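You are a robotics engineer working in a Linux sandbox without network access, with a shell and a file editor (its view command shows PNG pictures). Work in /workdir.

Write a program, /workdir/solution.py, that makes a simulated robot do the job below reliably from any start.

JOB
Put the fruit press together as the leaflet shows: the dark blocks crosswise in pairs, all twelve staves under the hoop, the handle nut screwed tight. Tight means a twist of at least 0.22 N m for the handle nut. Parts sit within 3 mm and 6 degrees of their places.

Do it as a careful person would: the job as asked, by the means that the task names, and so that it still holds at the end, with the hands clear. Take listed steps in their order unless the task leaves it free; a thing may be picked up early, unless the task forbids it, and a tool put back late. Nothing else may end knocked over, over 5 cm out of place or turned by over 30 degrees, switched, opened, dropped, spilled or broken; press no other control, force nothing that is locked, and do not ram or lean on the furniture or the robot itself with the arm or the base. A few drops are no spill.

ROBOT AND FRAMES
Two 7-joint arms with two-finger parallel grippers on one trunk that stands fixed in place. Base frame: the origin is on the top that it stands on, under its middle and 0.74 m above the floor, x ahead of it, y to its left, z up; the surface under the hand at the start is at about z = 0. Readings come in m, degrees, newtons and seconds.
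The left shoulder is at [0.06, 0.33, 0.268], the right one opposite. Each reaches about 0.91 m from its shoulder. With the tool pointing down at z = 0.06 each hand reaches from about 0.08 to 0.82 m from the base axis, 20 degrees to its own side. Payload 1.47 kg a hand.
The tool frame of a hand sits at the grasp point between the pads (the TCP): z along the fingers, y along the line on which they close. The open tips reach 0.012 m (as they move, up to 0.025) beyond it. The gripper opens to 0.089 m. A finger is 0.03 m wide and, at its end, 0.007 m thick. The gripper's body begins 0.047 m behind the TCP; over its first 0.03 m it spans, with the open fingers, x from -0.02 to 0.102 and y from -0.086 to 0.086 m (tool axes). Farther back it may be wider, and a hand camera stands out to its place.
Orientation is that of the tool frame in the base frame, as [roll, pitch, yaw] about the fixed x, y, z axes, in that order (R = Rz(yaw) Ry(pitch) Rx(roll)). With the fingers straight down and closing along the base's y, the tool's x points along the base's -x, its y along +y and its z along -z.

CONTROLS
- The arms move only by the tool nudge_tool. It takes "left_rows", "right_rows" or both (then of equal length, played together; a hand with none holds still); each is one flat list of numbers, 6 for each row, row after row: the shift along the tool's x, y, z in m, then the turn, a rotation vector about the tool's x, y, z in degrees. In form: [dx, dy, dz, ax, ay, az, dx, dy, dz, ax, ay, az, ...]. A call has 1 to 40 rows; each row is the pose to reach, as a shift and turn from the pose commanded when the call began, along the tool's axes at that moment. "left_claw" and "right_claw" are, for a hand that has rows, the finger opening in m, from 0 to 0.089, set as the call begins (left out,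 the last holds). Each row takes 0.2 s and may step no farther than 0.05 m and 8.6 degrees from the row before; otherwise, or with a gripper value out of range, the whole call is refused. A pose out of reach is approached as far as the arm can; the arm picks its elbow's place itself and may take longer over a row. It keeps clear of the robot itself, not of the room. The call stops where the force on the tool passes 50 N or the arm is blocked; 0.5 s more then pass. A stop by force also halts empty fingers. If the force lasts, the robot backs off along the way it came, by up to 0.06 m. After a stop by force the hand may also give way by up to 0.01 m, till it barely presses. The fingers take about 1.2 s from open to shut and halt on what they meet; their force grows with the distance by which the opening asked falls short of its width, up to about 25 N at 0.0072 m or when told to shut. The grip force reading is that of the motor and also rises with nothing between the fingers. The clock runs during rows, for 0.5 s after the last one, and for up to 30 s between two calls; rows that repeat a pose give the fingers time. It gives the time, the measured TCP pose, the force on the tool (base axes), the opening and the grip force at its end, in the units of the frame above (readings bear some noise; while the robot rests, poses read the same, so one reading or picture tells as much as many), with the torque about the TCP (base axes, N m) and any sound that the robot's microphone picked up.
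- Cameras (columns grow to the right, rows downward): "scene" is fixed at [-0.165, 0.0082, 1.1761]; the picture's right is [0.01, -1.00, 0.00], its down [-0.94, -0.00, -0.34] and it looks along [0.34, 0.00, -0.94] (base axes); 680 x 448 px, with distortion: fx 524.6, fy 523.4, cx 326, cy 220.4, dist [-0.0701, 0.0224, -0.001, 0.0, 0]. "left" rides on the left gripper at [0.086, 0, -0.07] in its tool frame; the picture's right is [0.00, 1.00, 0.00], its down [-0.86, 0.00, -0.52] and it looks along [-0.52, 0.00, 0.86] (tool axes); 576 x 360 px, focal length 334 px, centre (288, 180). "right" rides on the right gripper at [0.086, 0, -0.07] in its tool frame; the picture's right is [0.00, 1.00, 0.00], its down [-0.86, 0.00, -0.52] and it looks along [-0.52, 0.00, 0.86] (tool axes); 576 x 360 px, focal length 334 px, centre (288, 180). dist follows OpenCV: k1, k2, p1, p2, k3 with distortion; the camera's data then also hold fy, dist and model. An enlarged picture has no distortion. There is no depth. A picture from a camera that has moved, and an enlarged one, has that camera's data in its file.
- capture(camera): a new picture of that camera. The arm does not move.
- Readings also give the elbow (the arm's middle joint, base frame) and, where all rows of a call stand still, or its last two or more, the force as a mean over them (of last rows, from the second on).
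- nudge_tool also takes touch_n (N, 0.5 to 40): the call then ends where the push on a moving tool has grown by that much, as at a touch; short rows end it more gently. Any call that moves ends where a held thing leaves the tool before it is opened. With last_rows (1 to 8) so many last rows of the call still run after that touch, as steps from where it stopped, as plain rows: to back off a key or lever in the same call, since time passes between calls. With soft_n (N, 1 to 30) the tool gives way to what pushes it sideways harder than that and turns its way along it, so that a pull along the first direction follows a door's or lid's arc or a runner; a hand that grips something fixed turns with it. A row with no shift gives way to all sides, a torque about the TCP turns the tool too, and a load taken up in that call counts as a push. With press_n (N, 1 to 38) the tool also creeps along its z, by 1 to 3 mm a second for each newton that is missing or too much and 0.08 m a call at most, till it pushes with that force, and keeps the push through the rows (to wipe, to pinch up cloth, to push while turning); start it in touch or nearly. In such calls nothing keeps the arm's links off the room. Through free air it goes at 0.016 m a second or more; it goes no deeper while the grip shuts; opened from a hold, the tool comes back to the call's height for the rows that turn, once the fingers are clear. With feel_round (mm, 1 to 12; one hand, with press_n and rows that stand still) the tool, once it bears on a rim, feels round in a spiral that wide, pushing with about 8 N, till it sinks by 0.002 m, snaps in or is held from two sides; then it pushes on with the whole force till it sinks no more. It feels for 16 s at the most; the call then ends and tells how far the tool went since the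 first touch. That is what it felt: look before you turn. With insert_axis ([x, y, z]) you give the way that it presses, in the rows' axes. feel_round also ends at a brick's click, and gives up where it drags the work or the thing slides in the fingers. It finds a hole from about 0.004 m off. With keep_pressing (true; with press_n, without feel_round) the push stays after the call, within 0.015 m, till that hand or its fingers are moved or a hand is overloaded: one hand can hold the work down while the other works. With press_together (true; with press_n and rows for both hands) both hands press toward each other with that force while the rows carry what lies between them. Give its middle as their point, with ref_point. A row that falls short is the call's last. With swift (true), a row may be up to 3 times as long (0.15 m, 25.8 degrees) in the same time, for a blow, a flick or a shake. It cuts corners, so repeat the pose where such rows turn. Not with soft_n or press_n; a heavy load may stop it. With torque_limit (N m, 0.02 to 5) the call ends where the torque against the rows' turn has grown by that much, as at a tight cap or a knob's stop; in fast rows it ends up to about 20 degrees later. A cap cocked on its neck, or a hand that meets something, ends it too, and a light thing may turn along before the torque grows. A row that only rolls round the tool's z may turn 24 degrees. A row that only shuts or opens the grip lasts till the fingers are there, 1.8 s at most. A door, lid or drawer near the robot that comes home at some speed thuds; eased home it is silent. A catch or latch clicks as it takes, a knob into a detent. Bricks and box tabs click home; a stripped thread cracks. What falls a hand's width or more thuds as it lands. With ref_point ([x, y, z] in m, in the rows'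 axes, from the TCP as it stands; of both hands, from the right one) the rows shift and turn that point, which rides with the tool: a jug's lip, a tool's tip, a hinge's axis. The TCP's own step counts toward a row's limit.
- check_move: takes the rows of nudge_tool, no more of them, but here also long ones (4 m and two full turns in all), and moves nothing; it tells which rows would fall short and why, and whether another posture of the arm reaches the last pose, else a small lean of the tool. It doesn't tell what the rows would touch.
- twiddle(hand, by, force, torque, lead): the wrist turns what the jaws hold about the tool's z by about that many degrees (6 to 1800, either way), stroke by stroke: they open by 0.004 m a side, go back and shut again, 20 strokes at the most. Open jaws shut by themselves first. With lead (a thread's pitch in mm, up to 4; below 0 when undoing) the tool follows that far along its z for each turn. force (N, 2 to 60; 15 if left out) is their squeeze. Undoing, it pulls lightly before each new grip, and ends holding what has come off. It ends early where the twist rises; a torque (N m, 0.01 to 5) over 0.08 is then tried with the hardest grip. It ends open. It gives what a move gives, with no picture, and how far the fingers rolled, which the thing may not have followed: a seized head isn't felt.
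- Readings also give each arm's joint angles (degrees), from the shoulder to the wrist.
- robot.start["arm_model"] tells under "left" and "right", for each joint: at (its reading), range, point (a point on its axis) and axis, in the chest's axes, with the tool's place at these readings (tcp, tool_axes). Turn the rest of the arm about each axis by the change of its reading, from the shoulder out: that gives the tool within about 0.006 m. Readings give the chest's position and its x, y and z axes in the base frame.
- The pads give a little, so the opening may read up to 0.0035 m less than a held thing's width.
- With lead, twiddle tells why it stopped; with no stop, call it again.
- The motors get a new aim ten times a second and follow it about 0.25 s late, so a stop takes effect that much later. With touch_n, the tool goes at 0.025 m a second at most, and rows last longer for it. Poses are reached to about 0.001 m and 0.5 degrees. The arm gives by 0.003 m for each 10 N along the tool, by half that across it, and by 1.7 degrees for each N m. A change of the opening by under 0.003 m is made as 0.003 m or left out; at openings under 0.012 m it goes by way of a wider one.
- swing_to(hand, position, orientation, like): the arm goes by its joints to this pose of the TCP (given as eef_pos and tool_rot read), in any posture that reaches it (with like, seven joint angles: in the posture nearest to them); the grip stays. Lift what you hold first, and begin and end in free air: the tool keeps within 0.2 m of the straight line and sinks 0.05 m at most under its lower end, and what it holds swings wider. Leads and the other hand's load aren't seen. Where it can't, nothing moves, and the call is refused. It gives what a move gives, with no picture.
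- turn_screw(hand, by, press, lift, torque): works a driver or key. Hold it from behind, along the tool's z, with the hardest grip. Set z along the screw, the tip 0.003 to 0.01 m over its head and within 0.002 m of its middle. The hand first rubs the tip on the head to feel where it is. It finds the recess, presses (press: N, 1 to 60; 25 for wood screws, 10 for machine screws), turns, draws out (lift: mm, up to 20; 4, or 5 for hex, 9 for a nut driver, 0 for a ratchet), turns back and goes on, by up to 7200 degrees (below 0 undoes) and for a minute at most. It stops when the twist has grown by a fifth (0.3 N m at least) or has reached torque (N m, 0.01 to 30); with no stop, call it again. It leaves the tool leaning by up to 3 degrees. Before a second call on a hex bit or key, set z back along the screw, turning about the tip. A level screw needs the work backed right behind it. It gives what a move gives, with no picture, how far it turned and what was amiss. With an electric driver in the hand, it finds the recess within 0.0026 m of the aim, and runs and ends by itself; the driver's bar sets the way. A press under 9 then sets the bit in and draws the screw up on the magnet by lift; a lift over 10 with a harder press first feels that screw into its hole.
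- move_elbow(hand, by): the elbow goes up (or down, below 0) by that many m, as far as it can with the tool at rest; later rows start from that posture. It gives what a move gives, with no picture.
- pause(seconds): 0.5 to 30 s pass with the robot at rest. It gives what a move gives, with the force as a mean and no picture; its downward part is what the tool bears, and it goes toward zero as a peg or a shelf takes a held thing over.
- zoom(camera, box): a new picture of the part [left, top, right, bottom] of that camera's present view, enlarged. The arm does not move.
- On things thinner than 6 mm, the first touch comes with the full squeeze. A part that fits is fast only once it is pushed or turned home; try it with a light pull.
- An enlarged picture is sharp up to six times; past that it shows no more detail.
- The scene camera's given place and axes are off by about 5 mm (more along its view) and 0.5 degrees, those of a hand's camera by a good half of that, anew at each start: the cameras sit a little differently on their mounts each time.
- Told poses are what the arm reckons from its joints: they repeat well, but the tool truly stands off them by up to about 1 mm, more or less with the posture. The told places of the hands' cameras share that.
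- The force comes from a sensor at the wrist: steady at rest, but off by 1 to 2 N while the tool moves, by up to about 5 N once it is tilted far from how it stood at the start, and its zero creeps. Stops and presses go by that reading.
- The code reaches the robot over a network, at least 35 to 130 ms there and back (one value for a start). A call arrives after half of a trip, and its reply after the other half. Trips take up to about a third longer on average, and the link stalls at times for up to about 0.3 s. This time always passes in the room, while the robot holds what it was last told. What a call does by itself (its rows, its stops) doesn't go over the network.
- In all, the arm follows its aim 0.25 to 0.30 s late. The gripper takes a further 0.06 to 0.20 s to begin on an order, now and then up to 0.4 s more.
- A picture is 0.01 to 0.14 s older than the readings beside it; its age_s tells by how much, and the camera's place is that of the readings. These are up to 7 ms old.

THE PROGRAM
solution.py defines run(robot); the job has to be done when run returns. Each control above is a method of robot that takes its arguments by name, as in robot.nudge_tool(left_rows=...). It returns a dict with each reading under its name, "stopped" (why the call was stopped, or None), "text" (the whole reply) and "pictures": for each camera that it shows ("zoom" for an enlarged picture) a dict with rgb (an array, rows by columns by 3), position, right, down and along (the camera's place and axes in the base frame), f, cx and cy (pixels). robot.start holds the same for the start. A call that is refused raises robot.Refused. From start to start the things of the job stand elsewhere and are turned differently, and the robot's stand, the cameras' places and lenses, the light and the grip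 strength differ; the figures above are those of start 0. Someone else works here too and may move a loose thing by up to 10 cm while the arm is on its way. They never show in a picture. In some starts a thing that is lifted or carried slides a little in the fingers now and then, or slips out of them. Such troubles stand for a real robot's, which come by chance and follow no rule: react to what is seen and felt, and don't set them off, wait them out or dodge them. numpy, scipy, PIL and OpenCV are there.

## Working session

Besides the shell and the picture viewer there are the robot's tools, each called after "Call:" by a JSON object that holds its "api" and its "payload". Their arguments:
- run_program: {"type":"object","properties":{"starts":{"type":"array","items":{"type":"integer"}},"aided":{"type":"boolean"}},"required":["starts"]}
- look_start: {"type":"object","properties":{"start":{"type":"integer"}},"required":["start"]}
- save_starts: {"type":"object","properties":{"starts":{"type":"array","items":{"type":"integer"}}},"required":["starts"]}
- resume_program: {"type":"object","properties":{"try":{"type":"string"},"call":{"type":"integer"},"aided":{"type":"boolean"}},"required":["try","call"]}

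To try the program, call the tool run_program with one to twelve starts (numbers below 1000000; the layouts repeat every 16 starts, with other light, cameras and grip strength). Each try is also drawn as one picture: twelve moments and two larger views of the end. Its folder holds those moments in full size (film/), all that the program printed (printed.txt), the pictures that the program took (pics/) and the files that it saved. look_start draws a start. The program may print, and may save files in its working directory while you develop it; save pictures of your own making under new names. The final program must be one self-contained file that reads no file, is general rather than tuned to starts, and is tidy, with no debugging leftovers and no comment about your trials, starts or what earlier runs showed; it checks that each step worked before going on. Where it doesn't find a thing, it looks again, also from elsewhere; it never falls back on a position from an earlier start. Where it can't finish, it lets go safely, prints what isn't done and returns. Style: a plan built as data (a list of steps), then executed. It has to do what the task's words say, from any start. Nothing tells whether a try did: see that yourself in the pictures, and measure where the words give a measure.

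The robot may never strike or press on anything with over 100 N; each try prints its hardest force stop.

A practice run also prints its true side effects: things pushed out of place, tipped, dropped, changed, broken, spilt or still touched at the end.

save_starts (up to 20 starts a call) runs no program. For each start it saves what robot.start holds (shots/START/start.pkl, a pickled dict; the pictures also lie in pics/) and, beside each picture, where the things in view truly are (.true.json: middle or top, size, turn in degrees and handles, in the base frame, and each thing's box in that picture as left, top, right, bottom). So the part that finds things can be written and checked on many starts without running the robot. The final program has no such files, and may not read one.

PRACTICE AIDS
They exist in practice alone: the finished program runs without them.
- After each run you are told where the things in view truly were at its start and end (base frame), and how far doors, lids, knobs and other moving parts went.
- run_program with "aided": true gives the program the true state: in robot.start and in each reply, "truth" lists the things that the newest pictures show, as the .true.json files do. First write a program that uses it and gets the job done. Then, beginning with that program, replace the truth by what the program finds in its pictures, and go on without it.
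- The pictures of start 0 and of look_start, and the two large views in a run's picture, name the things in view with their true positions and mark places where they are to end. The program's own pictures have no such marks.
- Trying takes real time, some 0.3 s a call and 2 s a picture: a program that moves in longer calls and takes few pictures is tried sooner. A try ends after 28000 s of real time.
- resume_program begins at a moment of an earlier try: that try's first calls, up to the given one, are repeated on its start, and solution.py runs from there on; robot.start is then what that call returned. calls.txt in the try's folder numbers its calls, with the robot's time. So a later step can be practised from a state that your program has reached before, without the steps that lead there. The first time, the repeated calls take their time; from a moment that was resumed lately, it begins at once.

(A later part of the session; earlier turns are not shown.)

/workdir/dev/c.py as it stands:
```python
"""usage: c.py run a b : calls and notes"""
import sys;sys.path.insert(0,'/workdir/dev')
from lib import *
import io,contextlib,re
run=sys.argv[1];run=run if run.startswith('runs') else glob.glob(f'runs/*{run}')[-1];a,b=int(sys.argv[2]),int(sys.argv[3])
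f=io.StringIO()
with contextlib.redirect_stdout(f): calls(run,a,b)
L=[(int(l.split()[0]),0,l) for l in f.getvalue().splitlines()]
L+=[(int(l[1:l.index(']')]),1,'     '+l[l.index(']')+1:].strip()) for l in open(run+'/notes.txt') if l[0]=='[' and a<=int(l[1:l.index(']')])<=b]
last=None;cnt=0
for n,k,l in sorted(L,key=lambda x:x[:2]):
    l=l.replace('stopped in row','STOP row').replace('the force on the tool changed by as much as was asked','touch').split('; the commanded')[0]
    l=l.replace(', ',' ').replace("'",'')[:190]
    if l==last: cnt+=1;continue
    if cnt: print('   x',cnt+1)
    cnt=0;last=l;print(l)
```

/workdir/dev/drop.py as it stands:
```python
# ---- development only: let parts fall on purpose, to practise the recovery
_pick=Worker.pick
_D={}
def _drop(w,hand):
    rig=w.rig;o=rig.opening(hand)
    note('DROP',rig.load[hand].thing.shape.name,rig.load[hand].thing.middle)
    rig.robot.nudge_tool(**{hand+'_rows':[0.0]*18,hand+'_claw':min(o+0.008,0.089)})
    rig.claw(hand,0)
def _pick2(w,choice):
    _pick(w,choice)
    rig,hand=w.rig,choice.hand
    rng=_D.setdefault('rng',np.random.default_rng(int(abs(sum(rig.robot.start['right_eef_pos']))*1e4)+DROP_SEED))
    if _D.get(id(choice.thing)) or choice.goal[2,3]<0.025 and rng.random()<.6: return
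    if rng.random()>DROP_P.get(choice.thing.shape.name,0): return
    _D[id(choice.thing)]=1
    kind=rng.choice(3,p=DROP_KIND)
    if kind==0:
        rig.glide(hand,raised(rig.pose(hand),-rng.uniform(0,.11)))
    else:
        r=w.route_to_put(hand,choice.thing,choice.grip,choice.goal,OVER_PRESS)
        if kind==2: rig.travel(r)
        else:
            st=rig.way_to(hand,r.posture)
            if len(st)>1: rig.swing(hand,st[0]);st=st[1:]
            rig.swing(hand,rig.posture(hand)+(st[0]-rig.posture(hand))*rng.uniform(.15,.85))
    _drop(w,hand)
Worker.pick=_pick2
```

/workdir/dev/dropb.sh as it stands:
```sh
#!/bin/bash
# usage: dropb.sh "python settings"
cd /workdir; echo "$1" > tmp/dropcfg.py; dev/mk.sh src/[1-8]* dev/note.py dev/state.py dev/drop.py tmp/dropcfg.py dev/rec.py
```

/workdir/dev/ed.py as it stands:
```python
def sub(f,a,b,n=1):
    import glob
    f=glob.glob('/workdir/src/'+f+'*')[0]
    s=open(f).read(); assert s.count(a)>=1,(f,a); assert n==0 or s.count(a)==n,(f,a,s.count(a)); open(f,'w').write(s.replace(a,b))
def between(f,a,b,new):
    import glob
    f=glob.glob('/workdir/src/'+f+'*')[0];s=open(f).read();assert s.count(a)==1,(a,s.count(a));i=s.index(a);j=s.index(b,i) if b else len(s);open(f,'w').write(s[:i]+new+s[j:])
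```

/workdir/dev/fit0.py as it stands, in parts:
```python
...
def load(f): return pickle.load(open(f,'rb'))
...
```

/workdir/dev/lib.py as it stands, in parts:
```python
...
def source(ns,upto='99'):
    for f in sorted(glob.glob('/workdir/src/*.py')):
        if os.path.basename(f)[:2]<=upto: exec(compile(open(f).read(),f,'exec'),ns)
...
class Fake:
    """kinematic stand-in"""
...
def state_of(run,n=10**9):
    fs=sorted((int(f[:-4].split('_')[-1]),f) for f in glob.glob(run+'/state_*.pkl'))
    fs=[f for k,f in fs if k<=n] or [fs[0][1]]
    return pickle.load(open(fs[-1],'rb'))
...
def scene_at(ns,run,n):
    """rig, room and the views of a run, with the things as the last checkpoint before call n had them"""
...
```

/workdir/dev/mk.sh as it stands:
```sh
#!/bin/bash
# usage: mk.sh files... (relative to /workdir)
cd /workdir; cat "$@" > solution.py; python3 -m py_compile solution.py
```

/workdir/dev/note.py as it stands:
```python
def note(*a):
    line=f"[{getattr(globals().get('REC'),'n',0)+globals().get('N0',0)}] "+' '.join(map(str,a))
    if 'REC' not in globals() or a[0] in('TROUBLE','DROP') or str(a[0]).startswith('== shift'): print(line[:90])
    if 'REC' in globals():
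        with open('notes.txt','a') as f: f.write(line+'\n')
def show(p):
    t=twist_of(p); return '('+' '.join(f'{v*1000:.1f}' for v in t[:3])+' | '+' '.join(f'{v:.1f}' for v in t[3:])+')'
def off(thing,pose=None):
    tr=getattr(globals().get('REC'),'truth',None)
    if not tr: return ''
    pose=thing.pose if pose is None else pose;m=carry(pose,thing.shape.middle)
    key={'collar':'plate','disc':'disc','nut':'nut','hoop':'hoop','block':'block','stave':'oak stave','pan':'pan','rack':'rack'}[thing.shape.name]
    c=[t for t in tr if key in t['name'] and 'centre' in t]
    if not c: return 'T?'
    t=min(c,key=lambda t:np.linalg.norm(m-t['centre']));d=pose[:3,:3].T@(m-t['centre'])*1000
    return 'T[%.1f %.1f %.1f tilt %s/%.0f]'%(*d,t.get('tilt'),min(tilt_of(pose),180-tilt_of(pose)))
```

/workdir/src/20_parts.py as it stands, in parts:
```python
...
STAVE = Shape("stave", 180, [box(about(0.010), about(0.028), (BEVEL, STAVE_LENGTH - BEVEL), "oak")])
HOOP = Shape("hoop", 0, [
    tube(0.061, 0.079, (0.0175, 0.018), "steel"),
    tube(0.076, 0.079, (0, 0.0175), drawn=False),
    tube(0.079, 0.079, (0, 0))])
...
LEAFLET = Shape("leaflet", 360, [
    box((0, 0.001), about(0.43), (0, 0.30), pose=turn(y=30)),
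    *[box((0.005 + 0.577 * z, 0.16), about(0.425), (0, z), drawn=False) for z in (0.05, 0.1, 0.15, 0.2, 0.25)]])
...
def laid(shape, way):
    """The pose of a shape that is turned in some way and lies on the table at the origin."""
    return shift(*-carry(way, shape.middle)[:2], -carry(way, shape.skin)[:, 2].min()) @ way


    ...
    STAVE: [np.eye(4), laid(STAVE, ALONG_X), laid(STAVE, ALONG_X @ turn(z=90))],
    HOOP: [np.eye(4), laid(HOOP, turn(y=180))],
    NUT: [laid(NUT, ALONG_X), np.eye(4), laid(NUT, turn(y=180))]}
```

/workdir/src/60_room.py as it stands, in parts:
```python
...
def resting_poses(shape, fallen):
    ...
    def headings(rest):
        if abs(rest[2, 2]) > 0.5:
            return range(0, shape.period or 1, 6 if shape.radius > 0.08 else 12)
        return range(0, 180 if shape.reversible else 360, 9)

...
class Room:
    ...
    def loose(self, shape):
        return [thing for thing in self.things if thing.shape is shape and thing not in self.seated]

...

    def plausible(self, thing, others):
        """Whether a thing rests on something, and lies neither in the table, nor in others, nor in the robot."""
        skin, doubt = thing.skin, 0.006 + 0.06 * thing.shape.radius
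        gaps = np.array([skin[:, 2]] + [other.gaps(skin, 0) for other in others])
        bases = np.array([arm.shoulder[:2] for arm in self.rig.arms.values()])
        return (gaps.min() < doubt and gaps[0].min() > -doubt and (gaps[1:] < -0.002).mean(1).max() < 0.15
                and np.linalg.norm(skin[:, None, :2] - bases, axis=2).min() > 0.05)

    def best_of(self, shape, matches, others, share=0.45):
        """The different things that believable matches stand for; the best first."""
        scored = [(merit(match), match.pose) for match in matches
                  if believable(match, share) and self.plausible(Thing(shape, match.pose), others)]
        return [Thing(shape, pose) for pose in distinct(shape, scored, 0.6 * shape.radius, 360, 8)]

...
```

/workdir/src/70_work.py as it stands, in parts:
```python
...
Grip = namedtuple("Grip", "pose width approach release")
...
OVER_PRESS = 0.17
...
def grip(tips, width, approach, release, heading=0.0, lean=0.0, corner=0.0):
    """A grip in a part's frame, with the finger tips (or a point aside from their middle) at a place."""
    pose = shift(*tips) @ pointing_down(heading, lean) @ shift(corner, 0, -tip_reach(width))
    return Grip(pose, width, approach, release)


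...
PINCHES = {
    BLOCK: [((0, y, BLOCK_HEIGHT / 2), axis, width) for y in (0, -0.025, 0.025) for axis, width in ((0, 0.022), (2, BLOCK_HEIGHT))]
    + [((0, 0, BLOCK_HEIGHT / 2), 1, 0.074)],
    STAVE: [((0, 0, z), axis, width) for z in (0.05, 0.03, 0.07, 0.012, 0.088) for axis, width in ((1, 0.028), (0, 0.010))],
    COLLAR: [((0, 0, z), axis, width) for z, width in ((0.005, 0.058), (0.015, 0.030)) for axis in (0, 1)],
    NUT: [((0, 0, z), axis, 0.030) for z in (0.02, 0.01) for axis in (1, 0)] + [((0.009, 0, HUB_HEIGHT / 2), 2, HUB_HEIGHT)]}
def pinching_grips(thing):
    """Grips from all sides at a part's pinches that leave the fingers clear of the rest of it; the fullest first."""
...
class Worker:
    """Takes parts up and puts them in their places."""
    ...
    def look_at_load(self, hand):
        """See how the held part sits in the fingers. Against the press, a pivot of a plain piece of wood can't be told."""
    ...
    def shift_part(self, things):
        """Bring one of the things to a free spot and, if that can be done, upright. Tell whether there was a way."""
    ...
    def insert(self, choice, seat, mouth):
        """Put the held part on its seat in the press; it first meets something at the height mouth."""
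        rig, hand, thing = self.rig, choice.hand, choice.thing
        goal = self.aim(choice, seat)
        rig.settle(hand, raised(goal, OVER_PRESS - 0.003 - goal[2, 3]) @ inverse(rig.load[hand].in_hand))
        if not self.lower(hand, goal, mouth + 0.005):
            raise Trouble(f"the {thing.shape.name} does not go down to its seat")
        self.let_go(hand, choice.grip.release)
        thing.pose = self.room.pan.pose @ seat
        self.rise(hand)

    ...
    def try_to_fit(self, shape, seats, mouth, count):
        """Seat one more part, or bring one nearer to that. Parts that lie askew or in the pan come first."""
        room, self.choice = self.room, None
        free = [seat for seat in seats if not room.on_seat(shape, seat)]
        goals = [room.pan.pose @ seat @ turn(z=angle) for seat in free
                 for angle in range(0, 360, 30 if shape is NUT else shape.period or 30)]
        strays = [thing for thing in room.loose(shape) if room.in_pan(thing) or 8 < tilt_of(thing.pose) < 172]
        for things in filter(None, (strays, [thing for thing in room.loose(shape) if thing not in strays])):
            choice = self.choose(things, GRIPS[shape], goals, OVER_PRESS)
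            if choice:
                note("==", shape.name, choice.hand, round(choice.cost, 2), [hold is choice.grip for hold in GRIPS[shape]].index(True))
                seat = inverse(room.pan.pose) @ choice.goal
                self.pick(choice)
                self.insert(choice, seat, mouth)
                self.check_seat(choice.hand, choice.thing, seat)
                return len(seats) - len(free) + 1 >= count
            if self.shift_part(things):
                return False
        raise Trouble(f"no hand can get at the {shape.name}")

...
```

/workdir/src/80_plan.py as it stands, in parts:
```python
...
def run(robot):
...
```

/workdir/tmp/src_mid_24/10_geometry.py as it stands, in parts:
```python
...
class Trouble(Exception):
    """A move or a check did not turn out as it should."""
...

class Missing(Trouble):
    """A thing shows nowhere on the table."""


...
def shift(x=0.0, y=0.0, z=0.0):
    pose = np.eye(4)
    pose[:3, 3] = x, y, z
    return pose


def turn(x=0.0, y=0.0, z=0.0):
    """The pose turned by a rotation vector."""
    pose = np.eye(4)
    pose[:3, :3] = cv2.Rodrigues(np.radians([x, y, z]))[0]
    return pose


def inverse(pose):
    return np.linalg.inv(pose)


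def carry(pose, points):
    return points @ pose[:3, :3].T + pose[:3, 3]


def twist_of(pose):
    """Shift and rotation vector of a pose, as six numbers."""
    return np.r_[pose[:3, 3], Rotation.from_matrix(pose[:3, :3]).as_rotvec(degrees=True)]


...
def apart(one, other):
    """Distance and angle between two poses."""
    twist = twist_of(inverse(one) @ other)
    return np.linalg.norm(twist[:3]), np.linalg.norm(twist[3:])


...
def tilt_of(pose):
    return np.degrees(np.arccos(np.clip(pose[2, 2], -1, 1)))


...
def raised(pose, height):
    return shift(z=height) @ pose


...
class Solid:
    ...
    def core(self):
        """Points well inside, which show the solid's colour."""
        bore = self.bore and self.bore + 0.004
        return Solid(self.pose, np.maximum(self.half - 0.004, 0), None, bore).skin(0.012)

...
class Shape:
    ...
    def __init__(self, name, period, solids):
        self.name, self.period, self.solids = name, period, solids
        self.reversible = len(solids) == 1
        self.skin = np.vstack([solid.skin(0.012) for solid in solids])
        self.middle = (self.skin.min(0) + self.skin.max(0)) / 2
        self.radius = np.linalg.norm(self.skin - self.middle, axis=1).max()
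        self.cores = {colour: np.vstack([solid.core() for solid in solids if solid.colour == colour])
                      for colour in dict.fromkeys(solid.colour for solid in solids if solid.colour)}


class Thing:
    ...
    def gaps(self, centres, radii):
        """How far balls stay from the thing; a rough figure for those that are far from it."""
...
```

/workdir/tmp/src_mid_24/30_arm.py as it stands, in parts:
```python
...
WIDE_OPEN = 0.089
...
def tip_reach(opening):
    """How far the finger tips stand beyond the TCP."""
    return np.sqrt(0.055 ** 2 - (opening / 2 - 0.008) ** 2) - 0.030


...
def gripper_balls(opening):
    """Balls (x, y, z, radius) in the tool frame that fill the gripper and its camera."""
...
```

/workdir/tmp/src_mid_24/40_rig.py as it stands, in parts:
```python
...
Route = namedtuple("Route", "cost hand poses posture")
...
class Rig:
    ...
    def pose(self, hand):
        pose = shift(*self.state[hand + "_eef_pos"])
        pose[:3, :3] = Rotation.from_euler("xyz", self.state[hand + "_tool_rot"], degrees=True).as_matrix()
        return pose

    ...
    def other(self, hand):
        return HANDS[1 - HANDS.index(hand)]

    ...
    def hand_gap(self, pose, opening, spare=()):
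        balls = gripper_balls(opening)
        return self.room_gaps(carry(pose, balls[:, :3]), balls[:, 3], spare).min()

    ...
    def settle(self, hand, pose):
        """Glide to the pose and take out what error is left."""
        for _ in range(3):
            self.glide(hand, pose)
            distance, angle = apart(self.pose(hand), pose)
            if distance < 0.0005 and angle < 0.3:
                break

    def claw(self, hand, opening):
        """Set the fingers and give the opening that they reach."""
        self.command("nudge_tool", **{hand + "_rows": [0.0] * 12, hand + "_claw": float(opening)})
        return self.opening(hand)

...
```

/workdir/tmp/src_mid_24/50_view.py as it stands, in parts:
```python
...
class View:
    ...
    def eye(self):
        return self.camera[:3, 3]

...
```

View /workdir/tmp/a.png

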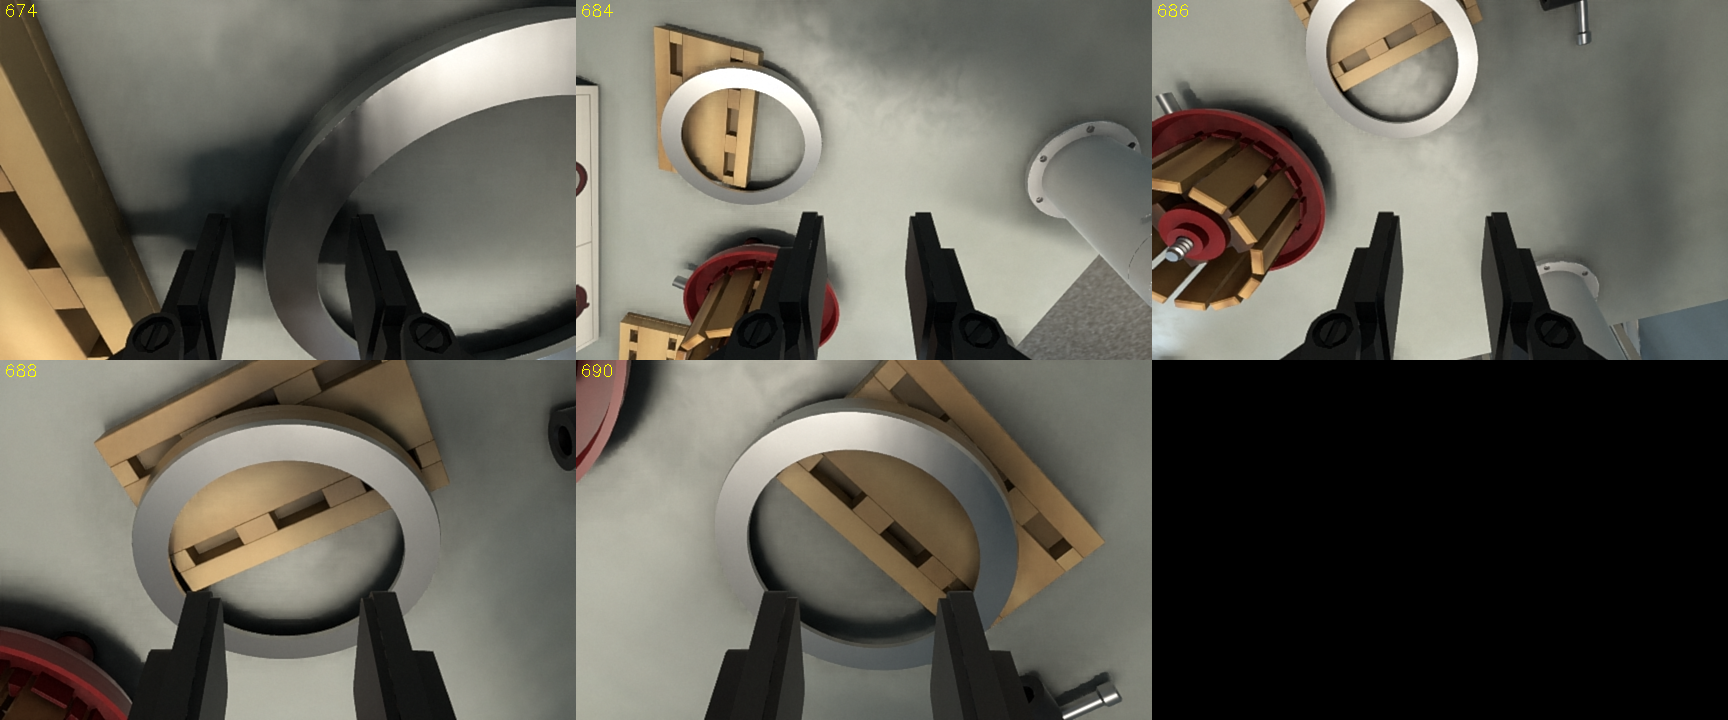

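```bash
cd /workdir && for s in 53 54 55; do echo "--- $s"; grep "seek\|rummage\|shift\|TROUBLE\|DROP" runs/025_start$s/notes.txt | grep -v "no hand" | sed 's/array//g; s/, /,/g' | cut -c1-260; done; python3 dev/c.py 025_start54 540 580 | cut -c1-200
```

```text
--- 53
[47] DROP disc [0.333  0.0607 0.2294]
[49] TROUBLE the disc slipped out of the fingers
[64] rummage [('(332.7 61.5 46.1 | -0.4 -0.0 -0.3)',([0.93,0.91,1.  ])),('(332.7 61.4 46.1 | -0.3 0.6 153.8)',([0.93,0.91,1.  ])),('(332.6 61.5 45.9 | -0.3 0.1 -28.1)',([0.92,0.91,1.  ]))]
[66] seek disc (332.7 61.5 46.1 | -0.4 -0.0 -0.3) [('(332.5 61.7 46.2 | -0.4 -0.0 -3.1)',([0.94,0.9 ,1.  ]),'T?'),('(332.5 61.8 46.7 | 0.1 0.2 -0.4)',([0.94,0.9 ,1.  ]),'T?')] 1
[197] DROP collar [ 0.2548 -0.0595  0.2212]
[199] TROUBLE the collar slipped out of the fingers
[210] seek collar (161.4 -102.2 29.0 | 99.2 43.6 -99.2) [('(160.5 -99.7 29.1 | 99.7 43.1 -99.7)',([0.45,0.83,1.  ]),'T?'),('(158.1 -97.5 28.8 | 99.2 42.4 -100.8)',([0.46,0.83,1.  ]),'T?')] 0
[215] seek collar (144.3 -123.6 -0.0 | 0.0 -0.0 0.0) [('(145.1 -124.9 -0.3 | -0.0 -0.0 -4.0)',([0.96,1.  ,1.  ]),'T?'),('(145.1 -125.0 -0.4 | -0.2 -0.1 -1.8)',([0.96,1.  ,1.  ]),'T?')] 1
[250] DROP stave [0.5176 0.1596 0.2563]
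[252] TROUBLE the stave slipped out of the fingers
[274] seek stave (530.8 230.6 6.0 | -0.0 -0.0 178.0) [('(530.8 220.0 6.0 | 0.0 -0.0 179.6)',([0.55,0.7 ,0.78]),'T[-16.9 6.9 22.0 tilt 90/0]'),('(530.4 223.6 2.4 | 0.7 -4.4 179.8)',([0.56,0.71,0.77]),'T[-16.7 4.9 18.7 tilt 90/3]')] 0
[274] rummage [('(514.3 276.7 32.6 | 88.2 1.0 -0.2)',([0.91,0.91,1.  ])),('(515.3 176.7 35.1 | -0.1 -128.1 -125.3)',([0.89,0.91,1.  ])),('(517.7 274.2 33.2 | 87.7 -9.8 10.8)',([0.77,0.9 ,0.93]))]
[278] seek stave (514.3 276.7 32.6 | 88.2 1.0 -0.2) [('(514.4 276.8 32.5 | 88.2 0.7 -0.4)',([0.92,0.92,0.82]),'T[0.5 0.1 0.2 tilt 90/88]'),('(514.5 277.3 33.4 | 89.8 -0.3 0.5)',([0.95,0.92,0.82]),'T[0.7 -0.5 -0.3 tilt 90/90]')] 1
[278] == shift stave left 1.12 3 4 (-0.0 -18.9 76.3 | -100.8 100.8 41.8) (520.0 381.4 0.0 | 0.0 0.0 180.0)
[352] DROP stave [0.4754 0.1307 0.1823]
[354] TROUBLE the stave slipped out of the fingers
[364] seek stave (475.5 128.5 7.5 | -0.7 0.1 1.1) [('(475.8 130.0 7.4 | -0.6 0.1 1.0)',([0.86,1.  ,0.85]),'T[-0.1 -0.5 1.4 tilt 0/1]'),('(475.8 130.6 5.4 | 0.0 0.1 0.9)',([0.97,1.  ,0.83]),'T[-0.1 -0.4 -0.6 tilt 0/0]')] 1
[556] DROP stave [ 0.4491 -0.2552  0.1202]
[558] TROUBLE the stave slipped out of the fingers
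[568] seek stave (449.9 -253.1 0.0 | -0.0 0.0 -8.8) [('(453.1 -253.6 -0.0 | -0.1 0.0 4.4)',([0.65,1.  ,0.79]),'T[1.2 0.4 -6.0 tilt 4/0]'),('(448.4 -254.1 6.0 | -0.2 4.6 5.5)',([0.97,1.  ,0.83]),'T[0.4 0.2 -0.1 tilt 4/5]')] 1
[577] TROUBLE the stave slipped out of the fingers
[591] seek stave (421.7 9.1 30.0 | -0.0 0.0 -144.2) [('(421.0 3.7 29.9 | -0.1 0.1 -140.4)',([0.53,0.35,0.7 ]),'T[-10.5 -22.1 -0.1 tilt 0/0]'),('(425.9 6.6 34.2 | -1.0 -0.1 -151.3)',([0.52,0.35,0.71]),'T[-12.4 -23.8 4.3 tilt 0/1]')] 0
[593] rummage [('(515.3 -297.3 22.2 | 119.1 -1.1 -123.0)',([0.89,0.99,0.94])),('(515.2 -296.8 25.2 | 124.2 5.5 -123.9)',([0.88,0.99,1.  ])),('(416.0 -306.7 25.4 | -3.0 90.2 6.0)',([0.87,0.99,1.  ]))]
[599] seek stave (515.3 -297.3 22.2 | 119.1 -1.1 -123.0) [('(516.7 -297.9 22.0 | 119.5 -1.8 -123.4)',([0.79,1.  ,0.72]),'T[1.1 0.1 -1.0 tilt 90/88]'),('(514.6 -296.6 25.7 | 125.3 6.6 -123.3)',([0.92,1.  ,0.78]),'T[0.1 -0.3 1.1 tilt 90/89]')] 1
[599] == shift stave right 1.42 2 4 (-25.9 0.0 75.5 | 158.9 -0.0 84.5) (273.0 -461.9 0.0 | -0.0 -0.0 -135.0)
[679] TROUBLE the hoop slipped out of the fingers
[690] seek hoop (431.5 -241.3 18.0 | 0.1 180.0 0.0) [('(431.6 -240.7 17.9 | -0.5 179.9 -0.0)',([0.45,0.99,0.62]),'T?'),('(430.9 -240.2 30.7 | 0.0 170.9 -4.2)',([0.74,0.92,0.81]),'T?')] 1
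--- 54
[158] DROP collar [ 0.2047 -0.0653  0.1793]
[160] TROUBLE the collar slipped out of the fingers
[167] seek collar (204.6 -65.5 98.0 | 0.0 -0.0 -40.1) [('(204.7 -65.7 97.3 | 0.1 -0.0 -46.6)',([0.94,1.  ,0.82]),'T?'),('(204.8 -65.6 97.1 | 0.4 -0.3 -43.1)',([0.94,1.  ,0.82]),'T?')] 1
[198] DROP stave [ 0.4697 -0.0732  0.1447]
[200] TROUBLE the stave slipped out of the fingers
[208] seek stave (468.8 -72.6 6.0 | -0.0 0.0 20.3) [('(469.0 -72.6 5.7 | 0.1 0.0 20.3)',([0.97,1.  ,0.84]),'T[-0.8 0.7 -0.3 tilt 1/0]'),('(469.9 -72.4 5.2 | 0.1 -0.6 20.3)',([0.96,1.  ,0.83]),'T[-0.4 0.6 -0.8 tilt 1/1]')] 1
[284] DROP stave [0.3711 0.0105 0.2194]
[286] TROUBLE the stave slipped out of the fingers
[297] seek stave (450.7 -107.4 14.0 | 33.3 -107.7 -107.7) [('(450.2 -106.1 13.4 | 33.5 -107.7 -107.7)',([0.94,1.  ,0.97]),'T[-0.3 -0.6 2.4 tilt 90/90]'),('(450.2 -106.1 13.3 | 33.8 -107.9 -107.7)',([0.94,1.  ,0.97]),'T[-0.3 -0.8 2.3 tilt 90/90]')] 1
[297] == shift stave right 1.48 3 4 (-0.0 -18.9 76.3 | -100.8 100.8 41.8) (330.0 122.2 0.0 | 0.0 0.0 45.0)
[555] TROUBLE the hoop is off its seat
[565] seek hoop (202.7 -62.3 115.0 | -0.0 0.0 49.8) [('(202.4 -61.8 115.4 | -0.1 0.0 53.3)',([0.61,0.97,0.88]),'T?'),('(201.4 -63.6 120.7 | -5.4 1.4 45.6)',([0.75,1.  ,0.87]),'T?')] 1
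[587] == shift nut right 1.98 2 3 (-22.8 0.0 22.5 | 160.4 -0.0 81.7) (520.3 -565.4 3.3 | -5.5 13.3 44.8)
[617] DROP nut [ 0.2048 -0.066   0.1917]
[619] TROUBLE the nut slipped out of the fingers
[627] seek nut (204.8 -64.7 129.0 | -0.0 0.0 -99.8) [('(205.1 -64.8 128.8 | 0.0 0.0 -99.9)',([0.85,0.66,1.  ]),'T?'),('(205.2 -64.8 128.3 | 0.5 -0.4 -100.0)',([0.83,0.67,1.  ]),'T?')] 1
--- 55
[71] TROUBLE the block is not where it was
[78] seek block (464.7 397.4 -0.0 | -0.0 0.0 116.9) [('(465.0 396.6 -0.1 | -0.0 0.0 117.0)',([0.95,0.96,1.  ]),'T[0.1 1.1 -0.1 tilt 0/0]'),('(465.1 396.5 -0.3 | -0.6 0.4 117.0)',([0.96,0.97,1.  ]),'T[0.1 1.0 -0.3 tilt 0/1]')] 1
[87] DROP block [0.4651 0.3975 0.1176]
[89] TROUBLE the block slipped out of the fingers
[97] seek block (474.8 357.4 11.0 | -92.9 50.3 92.9) [('(474.7 357.2 10.7 | -92.8 50.4 92.8)',([0.99,0.99,0.99]),'T[0.2 0.8 -0.5 tilt 90/90]'),('(474.8 357.2 10.2 | -91.8 49.7 93.6)',([0.99,1.  ,1.  ]),'T[0.6 0.7 -0.6 tilt 90/89]')] 1
[97] == shift block left 2.06 15 17 (19.0 0.0 26.3 | -0.0 -125.0 -0.0) (463.0 470.0 0.0 | 0.0 0.0 90.0)
[267] DROP stave [0.4342 0.1892 0.2055]
[269] TROUBLE the stave slipped out of the fingers
[277] seek stave (521.2 128.5 5.0 | -119.6 15.2 119.6) [('(521.3 128.4 4.6 | -119.6 15.1 119.6)',([0.93,1.  ,0.93]),'T[0.4 0.4 1.1 tilt 90/90]'),('(520.7 128.9 3.5 | -119.3 14.6 119.6)',([0.92,1.  ,0.93]),'T[1.3 0.2 1.8 tilt 90/90]')] 1
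[277] == shift stave left 1.71 1 2 (-25.3 0.0 30.4 | 90.0 0.0 155.9) (311.0 391.0 100.0 | 0.0 180.0 0.0)
[308] DROP stave [0.4011 0.0957 0.2369]
[310] TROUBLE the stave slipped out of the fingers
[322] seek stave (401.5 97.0 -0.0 | 0.0 -0.0 175.8) [('(399.8 96.7 -0.1 | -0.3 0.0 177.9)',([1.  ,0.94,1.  ]),'T[0.3 0.3 -0.1 tilt 0/0]'),('(400.0 96.7 -0.4 | -0.6 0.0 177.9)',([1.  ,0.94,1.  ]),'T[0.3 0.3 -0.4 tilt 0/0]')] 1
[446] DROP stave [ 0.4593 -0.0824  0.1559]
[448] TROUBLE the stave slipped out of the fingers
[458] seek stave (458.0 -77.1 6.4 | -0.0 -0.0 -8.2) [('(458.2 -80.0 6.4 | -0.0 -0.0 -9.2)',([0.58,0.66,0.6 ]),'T[-0.1 -35.5 22.4 tilt 90/0]'),('(460.3 -80.7 4.4 | 0.4 -2.0 -9.1)',([0.59,0.7 ,0.61]),'T[0.9 -36.1 20.7 tilt 90/2]')] 0
[466] rummage [('(470.7 4.6 32.8 | 90.0 -6.3 -7.4)',([0.87,0.99,1.  ])),('(455.5 -94.2 32.4 | 10.0 122.6 123.5)',([0.86,0.99,1.  ])),('(455.6 -94.3 32.5 | 9.9 122.7 123.3)',([0.86,0.99,1.  ]))]
[470] seek stave (470.7 4.6 32.8 | 90.0 -6.3 -7.4) [('(471.0 4.7 33.2 | 90.0 -6.4 -7.4)',([0.96,1.  ,0.88]),'T[-0.6 -0.9 -0.2 tilt 90/90]'),('(471.4 4.5 34.1 | 89.4 -6.2 -7.1)',([0.96,1.  ,0.88]),'T[-0.0 0.5 -0.1 tilt 90/90]')] 1
[470] == shift stave left 1.18 3 4 (-0.0 -18.9 76.3 | -100.8 100.8 41.8) (311.0 -314.9 0.0 | 0.0 0.0 135.0)
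[520] DROP stave [0.262  0.0989 0.251 ]
[522] TROUBLE the stave slipped out of the fingers
[538] rummage [('(201.0 169.9 36.0 | 21.3 33.7 -7.2)',([0.93,1.  ,1.  ])),('(462.7 -3.5 14.3 | 64.7 -68.8 58.6)',([0.68,1.  ,0.92])),('(462.6 -3.6 14.4 | 72.7 68.2 -81.1)',([0.68,1.  ,0.93]))]
[544] seek stave (201.0 169.9 36.0 | 21.3 33.7 -7.2) [('(201.3 169.8 35.9 | 21.3 33.7 -7.1)',([0.98,1.  ,0.87]),'T[-0.8 -0.1 -0.2 tilt 140/40]'),('(201.2 169.8 35.7 | 21.3 33.8 -7.1)',([0.97,1.  ,0.87]),'T[-0.7 -0.2 -0.4 tilt 140/40]')] 1
[544] == shift stave left 0.88 1 4 (-23.9 0.0 85.6 | 0.0 144.0 0.0) (140.0 -99.3 0.0 | -0.0 -0.0 -135.0)
[686] DROP hoop [0.288  0.1459 0.1781]
[688] TROUBLE the hoop slipped out of the fingers
[701] seek hoop (290.4 145.3 115.0 | 0.0 -0.0 -90.0) [('(291.2 144.4 115.4 | -0.1 0.0 -91.0)',([0.66,0.96,0.9 ]),'T?'),('(291.0 143.2 121.0 | -5.3 -1.3 -90.8)',([0.84,1.  ,0.88]),'T?')] 1
[723] == shift nut right 2.52 2 3 (-22.8 0.0 22.5 | 160.4 -0.0 81.7) (425.0 -275.3 3.3 | 11.0 11.0 -89.5)
[734] DROP nut [ 0.4599 -0.2405  0.0992]
[736] TROUBLE the nut slipped out of the fingers
[746] seek nut (397.8 -154.9 44.0 | -84.4 159.0 0.0) [('(394.0 -149.5 44.0 | -88.6 156.7 0.0)',([0.43,0.89,1.  ]),'T?'),('(396.7 -147.8 42.1 | 84.3 -151.6 2.3)',([0.45,0.89,1.  ]),'T?')] 0
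[752] seek nut (401.3 -124.0 15.0 | 89.7 53.4 -89.7) [('(402.6 -123.4 14.9 | 89.6 53.5 -89.6)',([0.56,1.  ,1.  ]),'T?'),('(402.9 -123.0 14.8 | 91.7 64.5 -94.2)',([0.81,1.  ,1.  ]),'T?')] 1
[752] == shift nut right 1.11 0 3 (-21.6 0.0 23.4 | 0.0 135.0 0.0) (330.0 -216.5 3.3 | 11.0 11.0 -89.5)
540 nudge l  [0.2766 -0.2964 0.054] [-179.4 -0.3 -58.3] F [-1.3 -0.1 -2.6] w 0.0208 917.1 
541 nudge l  [0.2764 -0.297 0.1597] [-179.7 -0.3 -58.3] F [-1.4 -0.6 -1.6] w 0.0224 918.9 
542 swing l  [0.4065 0.0231 0.4809] [156.0 -25.9 -18.9] F [-1.5 0.3 -1.2] w 0.0224 924.6 
543 swing l  [0.25 -0.0132 0.1986] [180.0 -0.1 -39.9] F [-1.1 -0.4 -2.3] w 0.0221 925.8 
544 capture l
     in hand (-0.2 -7.2 -3.0 | -10.1 -2.0 0.0) [0.6 1.  0.6] T?
     pan (-0.0 -0.4 -0.0 | -0.1 -0.1 0.1) [0.8  1.   0.17]
545 nudge l  [0.2486 -0.0097 0.1979] [178.7 9.8 -39.8] F [-1.2 -0.6 -1.8] w 0.0221 929.0 
546 nudge l  [0.2494 -0.0114 0.1983] [179.0 9.8 -39.8] F [-1.2 -0.4 -1.9] w 0.0221 929.9 
547 nudge l  [0.2489 -0.0103 0.1983] [178.9 10.0 -39.8] F [-1.1 -0.4 -1.6] w 0.0221 930.9 
548 nudge l {touch_n: 4} [0.2489 -0.0108 0.1682] [178.6 9.9 -39.8] F [-1.1 -0.5 -0.6] w 0.0211 933.1 
549 nudge l  [0.2488 -0.0108 0.1677] [178.8 9.8 -39.8] F [-1.1 -0.5 -0.7] w 0.0211 934.1 
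550 nudge l {touch_n: 5} [0.2487 -0.0108 0.147] [179.1 9.8 -39.8] F [-1.2 -0.6 1.0] w 0.0203 936.2 STOP row 8 (left hand): touch
     lower (-0.0 0.1 0.7 | -0.0 -0.3 -0.1) [-1.2 -0.6  1. ] (0 0)
551 nudge l {left_claw: 0.03} [0.2488 -0.0109 0.147] [179.1 9.8 -39.8] F [-1.4 -0.5 0.9] w 0.0301 937.4 
552 nudge l  [0.2485 -0.0103 0.1943] [179.1 9.8 -39.8] F [-1.5 -0.6 1.0] w 0.0301 938.6 
553 capture l
     pan (-0.4 0.6 -0.3 | -0.1 -0.0 -0.1) [0.91 1.   0.13]
     placed (0.4 -0.5 0.7 | 0.3 -0.5 0.0) [0.44 0.76 0.66] T?
554 swing l  [0.2292 -0.0875 0.2801] [-179.8 -5.8 -45.1] F [-1.2 -0.5 1.0] w 0.0301 941.2 
555 zoom l
     pan (0.6 0.0 -0.2 | -0.1 0.0 0.1) [0.61 0.92 0.31]
     placed (0.1 2.1 -3.4 | -0.7 0.0 0.0) [0.44 0.9  0.87] T?
     TROUBLE the hoop is off its seat
556 swing l  [0.2732 -0.1335 0.2809] [-179.8 -3.1 -45.2] F [-1.3 -0.1 0.9] w 0.0301 943.6 
557 capture l
558 swing l  [0.2933 -0.025 0.2811] [179.9 -2.9 25.1] F [-1.0 -0.2 0.9] w 0.0301 946.6 
559 capture l
560 swing l  [0.1188 -0.0249 0.2806] [180.0 -3.2 154.9] F [-1.0 -0.3 0.7] w 0.0301 952.4 
561 capture l
562 swing l  [0.1491 -0.0369 0.3148] [180.0 -3.2 154.9] F [-1.2 -0.3 0.8] w 0.0301 954.3 
563 zoom l
564 swing l  [0.1971 -0.1205 0.314] [179.9 -2.8 -94.9] F [-1.3 -0.2 1.1] w 0.0301 957.5 
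565 zoom l
     seek hoop (202.7 -62.3 115.0 | -0.0 0.0 49.8) [((202.4 -61.8 115.4 | -0.1 0.0 53.3) array([0.61 0.97 0.88]) T?) ((201.4 -63.6 120.7 | -5.4 1.4 45.6) array([0.75 1.   0.87]) T?)] 1
     == hoop left 0.59 1
566 nudge l {left_claw: 0.042} [0.1971 -0.1203 0.314] [179.9 -2.8 -95.0] F [-1.3 -0.2 0.9] w 0.0419 963.9 
567 swing l  [0.2182 -0.118 0.2451] [174.8 0.8 15.7] F [-1.1 -0.3 1.1] w 0.0419 966.9 
568 zoom l
     examine hoop (0.2 0.6 0.1 | -0.8 -0.1 0.0) [0.84 1.   0.86]
569 nudge l  [0.2207 -0.1222 0.2014] [174.7 1.3 15.6] F [-1.3 -0.4 0.9] w 0.0419 968.3 
570 nudge l {touch_n: 8} [0.2199 -0.1278 0.1563] [174.4 1.6 15.2] F [-1.1 -0.2 0.9] w 0.0419 971.0 
571 capture l
     examine hoop (0.4 1.1 0.0 | 1.5 -0.9 -0.4) [0.88 0.91 0.58]
572 nudge l {left_claw: 0.0} [0.22 -0.1278 0.1564] [174.3 1.6 15.2] F [-0.8 -0.2 1.1] w 0.02 972.8 
573 nudge l  [0.2206 -0.1268 0.1811] [174.3 1.6 15.7] F [-1.4 -0.1 -1.8] w 0.02 974.4 
574 nudge l  [0.2204 -0.1275 0.2871] [174.6 1.7 15.7] F [-1.2 -0.3 -1.9] w 0.02 976.2 
575 swing l  [0.1528 -0.0208 0.1989] [180.0 0.3 -129.8] F [-1.0 -1.3 -1.6] w 0.02 979.9 
576 capture l
     in hand (-0.4 -1.1 0.2 | -0.1 0.2 0.0) [0.95 0.77 0.5 ] T?
     pan (-1.0 0.1 0.0 | -0.0 0.1 -0.1) [0.73 0.99 0.21]
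577 nudge l  [0.1516 -0.0213 0.195] [-179.8 1.0 -129.8] F [-1.1 -0.3 -2.0] w 0.02 982.1 
578 nudge l  [0.1515 -0.021 0.1953] [-179.5 1.7 -130.3] F [-1.1 -0.3 -1.7] w 0.02 983.1 
579 nudge l  [0.1525 -0.0202 0.1943] [-179.4 1.5 -129.8] F [-1.4 -0.3 -1.9] w 0.02 984.1 
580 nudge l {touch_n: 4} [0.1512 -0.021 0.1653] [-179.7 1.4 -129.8] F [-1.3 -0.6 -1.8] w 0.02 986.1 
```

```bash
cd /workdir && export OMP_NUM_THREADS=1 OPENBLAS_NUM_THREADS=1 && cat > tmp/e5.py <<'EOF'
import sys; sys.path.insert(0,'dev')
from ed import *
sub('10','''class Missing(Trouble):
    """A thing shows nowhere on the table."""
''','''class Hopeless(Trouble):
    """Trying again would not help: a thing shows nowhere, or no hand can get at it."""
''')
for f in('60','70'): sub(f,'Missing','Hopeless',0)
sub('70','raise Trouble(f"no hand can get at the {shape.name}")','raise Hopeless(f"no hand can get at the {shape.name}")')
sub('10','''        self.cores = {colour''','''        self.inside = np.vstack([solid.core() for solid in solids])
        self.cores = {colour''')
between('60','    def plausible(self','    def best_of','''    def plausible(self, thing, others):
        """Whether a thing rests on something, and lies neither in the table, nor in others, nor in the robot."""
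        skin, inside, doubt = thing.skin, carry(thing.pose, thing.shape.inside), 0.006 + 0.06 * thing.shape.radius
        bases = np.array([arm.shoulder[:2] for arm in self.rig.arms.values()])
        return (-doubt < skin[:, 2].min() and min(skin[:, 2].min(), *(other.gaps(skin, 0).min() for other in others)) < doubt
                and all(np.mean(other.gaps(inside, 0) < -0.001) < 0.15 for other in others)
                and np.linalg.norm(skin[:, None, :2] - bases, axis=2).min() > 0.05)

''')
sub('20','HOOP: [np.eye(4), laid(HOOP, turn(y=180))],','HOOP: [np.eye(4), shift(z=0.018), *[laid(HOOP, turn(y=tilt)) for tilt in (9, 20)]],')
sub('60','if abs(rest[2, 2]) > 0.5:','if abs(rest[2, 2]) > 0.999:')
sub('70','''        rig.settle(hand, raised(goal, OVER_PRESS - 0.003 - goal[2, 3]) @ inverse(rig.load[hand].in_hand))
''','''        over = raised(goal, OVER_PRESS - 0.003 - goal[2, 3])
        rig.settle(hand, over @ inverse(rig.load[hand].in_hand))
        if apart(rig.load[hand].in_hand, inverse(choice.grip.pose))[1] > 6:
            self.look_at_load(hand)
            rig.settle(hand, over @ inverse(rig.load[hand].in_hand))
''')
EOF
python3 tmp/e5.py; cat > tmp/t2.py <<'EOF'
import sys;sys.path.insert(0,'/workdir/dev')
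from lib import *
def note(*a): print(*a)
show=lambda p:str(twist_of(p).round(3));off=lambda *a:''
source(globals())
rig,room,vs=scene_at(globals(),'runs/025_start52',535)
st=[t for t in room.loose(STAVE) if tilt_of(t.pose)>30][0]
leaf=[t for t in rig.things if t.shape is LEAFLET][0]
print(twist_of(leaf.pose),st.middle,carry(inverse(leaf.pose),st.skin).max(0))
res=[]
for h in pinching_grips(st):
    p=st.pose@h.pose;b=gripper_balls(h.approach);c=carry(p,b[:,:3])
    g={t.shape.name:round(t.gaps(c,b[:,3]).min()*1000,1) for t in rig.things if t.shape in(LEAFLET,)}
    res.append((rig.hand_gap(p,h.approach,[st]),g,round(180-tilt_of(p)),h.width))
for r in sorted(res,key=lambda r:-r[0])[:10]: print(r)
EOF
python3 tmp/t2.py
```

```text
[0.5184 0.197  0.     0.     0.     0.    ] [0.4873 0.3418 0.005 ] [-0.013   0.1943  0.0101]
(np.float64(-0.0013513351432811955), {'leaflet': np.float64(0.8)}, 30, 0.028)
(np.float64(-0.0013513351432811955), {'leaflet': np.float64(0.8)}, 30, 0.028)
(np.float64(-0.0016306173063985038), {'leaflet': np.float64(2.2)}, 30, 0.028)
(np.float64(-0.0016306173063985038), {'leaflet': np.float64(2.2)}, 30, 0.028)
(np.float64(-0.0017181098669162157), {'leaflet': np.float64(1.2)}, 15, 0.028)
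(np.float64(-0.0017181098669162191), {'leaflet': np.float64(1.2)}, 15, 0.028)
(np.float64(-0.0018441777657180825), {'leaflet': np.float64(-0.4)}, 30, 0.028)
(np.float64(-0.001844177765718086), {'leaflet': np.float64(-0.4)}, 30, 0.028)
(np.float64(-0.001854511360806348), {'leaflet': np.float64(3.6)}, 30, 0.028)
(np.float64(-0.001854511360806348), {'leaflet': np.float64(3.6)}, 30, 0.028)
```

```bash
cd /workdir && export OMP_NUM_THREADS=1 OPENBLAS_NUM_THREADS=1 && cat > tmp/e6.py <<'EOF'
import sys; sys.path.insert(0,'dev')
from ed import *
between('70','def pinching_grips','def turned_about','''def pinching_grips(thing):
    """Grips from all sides at a part's pinches that leave the fingers clear of the rest of it; the fullest first."""
    onto_axis = (turn(z=90), np.eye(4), turn(x=90))
    for depth, aside, (point, axis, width), roll, flip in product(
            (0.009, 0.003), (0, -0.013, 0.013), PINCHES.get(thing.shape, ()), range(0, 360, 15), (0, 180)):
        pose = shift(*point) @ onto_axis[axis] @ turn(y=roll) @ turn(z=flip) @ shift(aside, 0, depth - tip_reach(width))
        if tilt_of(thing.pose @ pose) > 120:
            balls = gripper_balls(width + 0.002)
            if thing.gaps(carry(thing.pose @ pose, balls[:, :3]), balls[:, 3]).min() > 0:
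                yield from (Grip(pose, width, width + play, width + play) for play in (0.015, 0.008))


''')
EOF
python3 tmp/e6.py; cat >> tmp/t2.py <<'EOF'
import cProfile,pstats
f=Fake(globals(),52%16) if 0 else None
w=Worker.__new__(Worker);w.rig,w.room,w.choice,w.setbacks=rig,room,None,Counter()
d=state_of('runs/025_start52',535);room.parking={h:Route(*r) for h,r in d['park'].items()};room.at_work='left'
w.pick=lambda c:None;w.set_down=lambda c:None
t=time.time();cProfile.run('print(w.shift_part([st]))','tmp/prof');print(time.time()-t)
pstats.Stats('tmp/prof').sort_stats('cumtime').print_stats(12)
EOF
python3 tmp/t2.py | cut -c1-200
```

```text
[0.5184 0.197  0.     0.     0.     0.    ] [0.4873 0.3418 0.005 ] [-0.013   0.1943  0.0101]
(np.float64(0.0013359136765312878), {'leaflet': np.float64(3.4)}, 30, 0.028)
(np.float64(0.0013359136765312878), {'leaflet': np.float64(3.4)}, 30, 0.028)
(np.float64(0.0012175391699451674), {'leaflet': np.float64(4.1)}, 15, 0.028)
(np.float64(0.0012175391699451674), {'leaflet': np.float64(4.1)}, 15, 0.028)
(np.float64(0.0008976958306614428), {'leaflet': np.float64(3.1)}, 15, 0.028)
(np.float64(0.0008976958306614428), {'leaflet': np.float64(3.1)}, 15, 0.028)
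(np.float64(0.0008141224915208158), {'leaflet': np.float64(2.2)}, 0, 0.028)
(np.float64(0.0008141224915208158), {'leaflet': np.float64(2.2)}, 0, 0.028)
(np.float64(0.0007366009310530676), {'leaflet': np.float64(0.8)}, 30, 0.028)
(np.float64(0.0007366009310530676), {'leaflet': np.float64(0.8)}, 30, 0.028)
== shift stave left 0.97 0 3 [-0.025  0.     0.05   0.    60.     0.   ] [   0.33     0.561    0.1   -166.298   68.883    0.   ]
True
4.5852906703948975
Tue Dec 29 13:19:09 2026    tmp/prof

         3295216 function calls (3294592 primitive calls) in 4.583 seconds

   Ordered by: cumulative time
   List reduced from 253 to 12 due to restriction <12>

   ncalls  tottime  percall  cumtime  percall filename:lineno(function)
        1    0.000    0.000    4.584    4.584 {built-in method builtins.exec}
        1    0.000    0.000    4.583    4.583 <string>:1(<module>)
        1    0.000    0.000    4.583    4.583 /workdir/src/70_work.py:303(shift_part)
      133    0.003    0.000    3.195    0.024 /workdir/src/70_work.py:112(approach)
       45    0.009    0.000    2.946    0.065 /workdir/src/40_rig.py:105(route)
    56/22    0.000    0.000    2.338    0.106 {built-in method builtins.min}
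        1    0.000    0.000    2.330    2.330 /workdir/src/70_work.py:130(choose)
        8    0.000    0.000    2.330    0.291 /workdir/src/70_work.py:132(best)
       32    0.000    0.000    2.329    0.073 /workdir/src/70_work.py:133(<genexpr>)
       36    0.000    0.000    1.799    0.050 /workdir/src/70_work.py:142(<genexpr>)
       32    0.000    0.000    1.798    0.056 /workdir/src/70_work.py:126(route_to_put)
      148    0.223    0.002    1.707    0.012 /workdir/src/30_arm.py:91(solve)
```

```bash
cd /workdir && python3 - <<'EOF'
import sys; sys.path.insert(0,'dev')
from ed import *
sub('40','hand + "_claw": float(opening)','hand + "_claw": min(float(opening), WIDE_OPEN)')
EOF
dev/dropb.sh "DROP_SEED=0;DROP_P=dict(stave=.3,block=.35,collar=.6,nut=.6,hoop=.5,disc=.4);DROP_KIND=(.35,.45,.2)"
```

```text
(no output)
```

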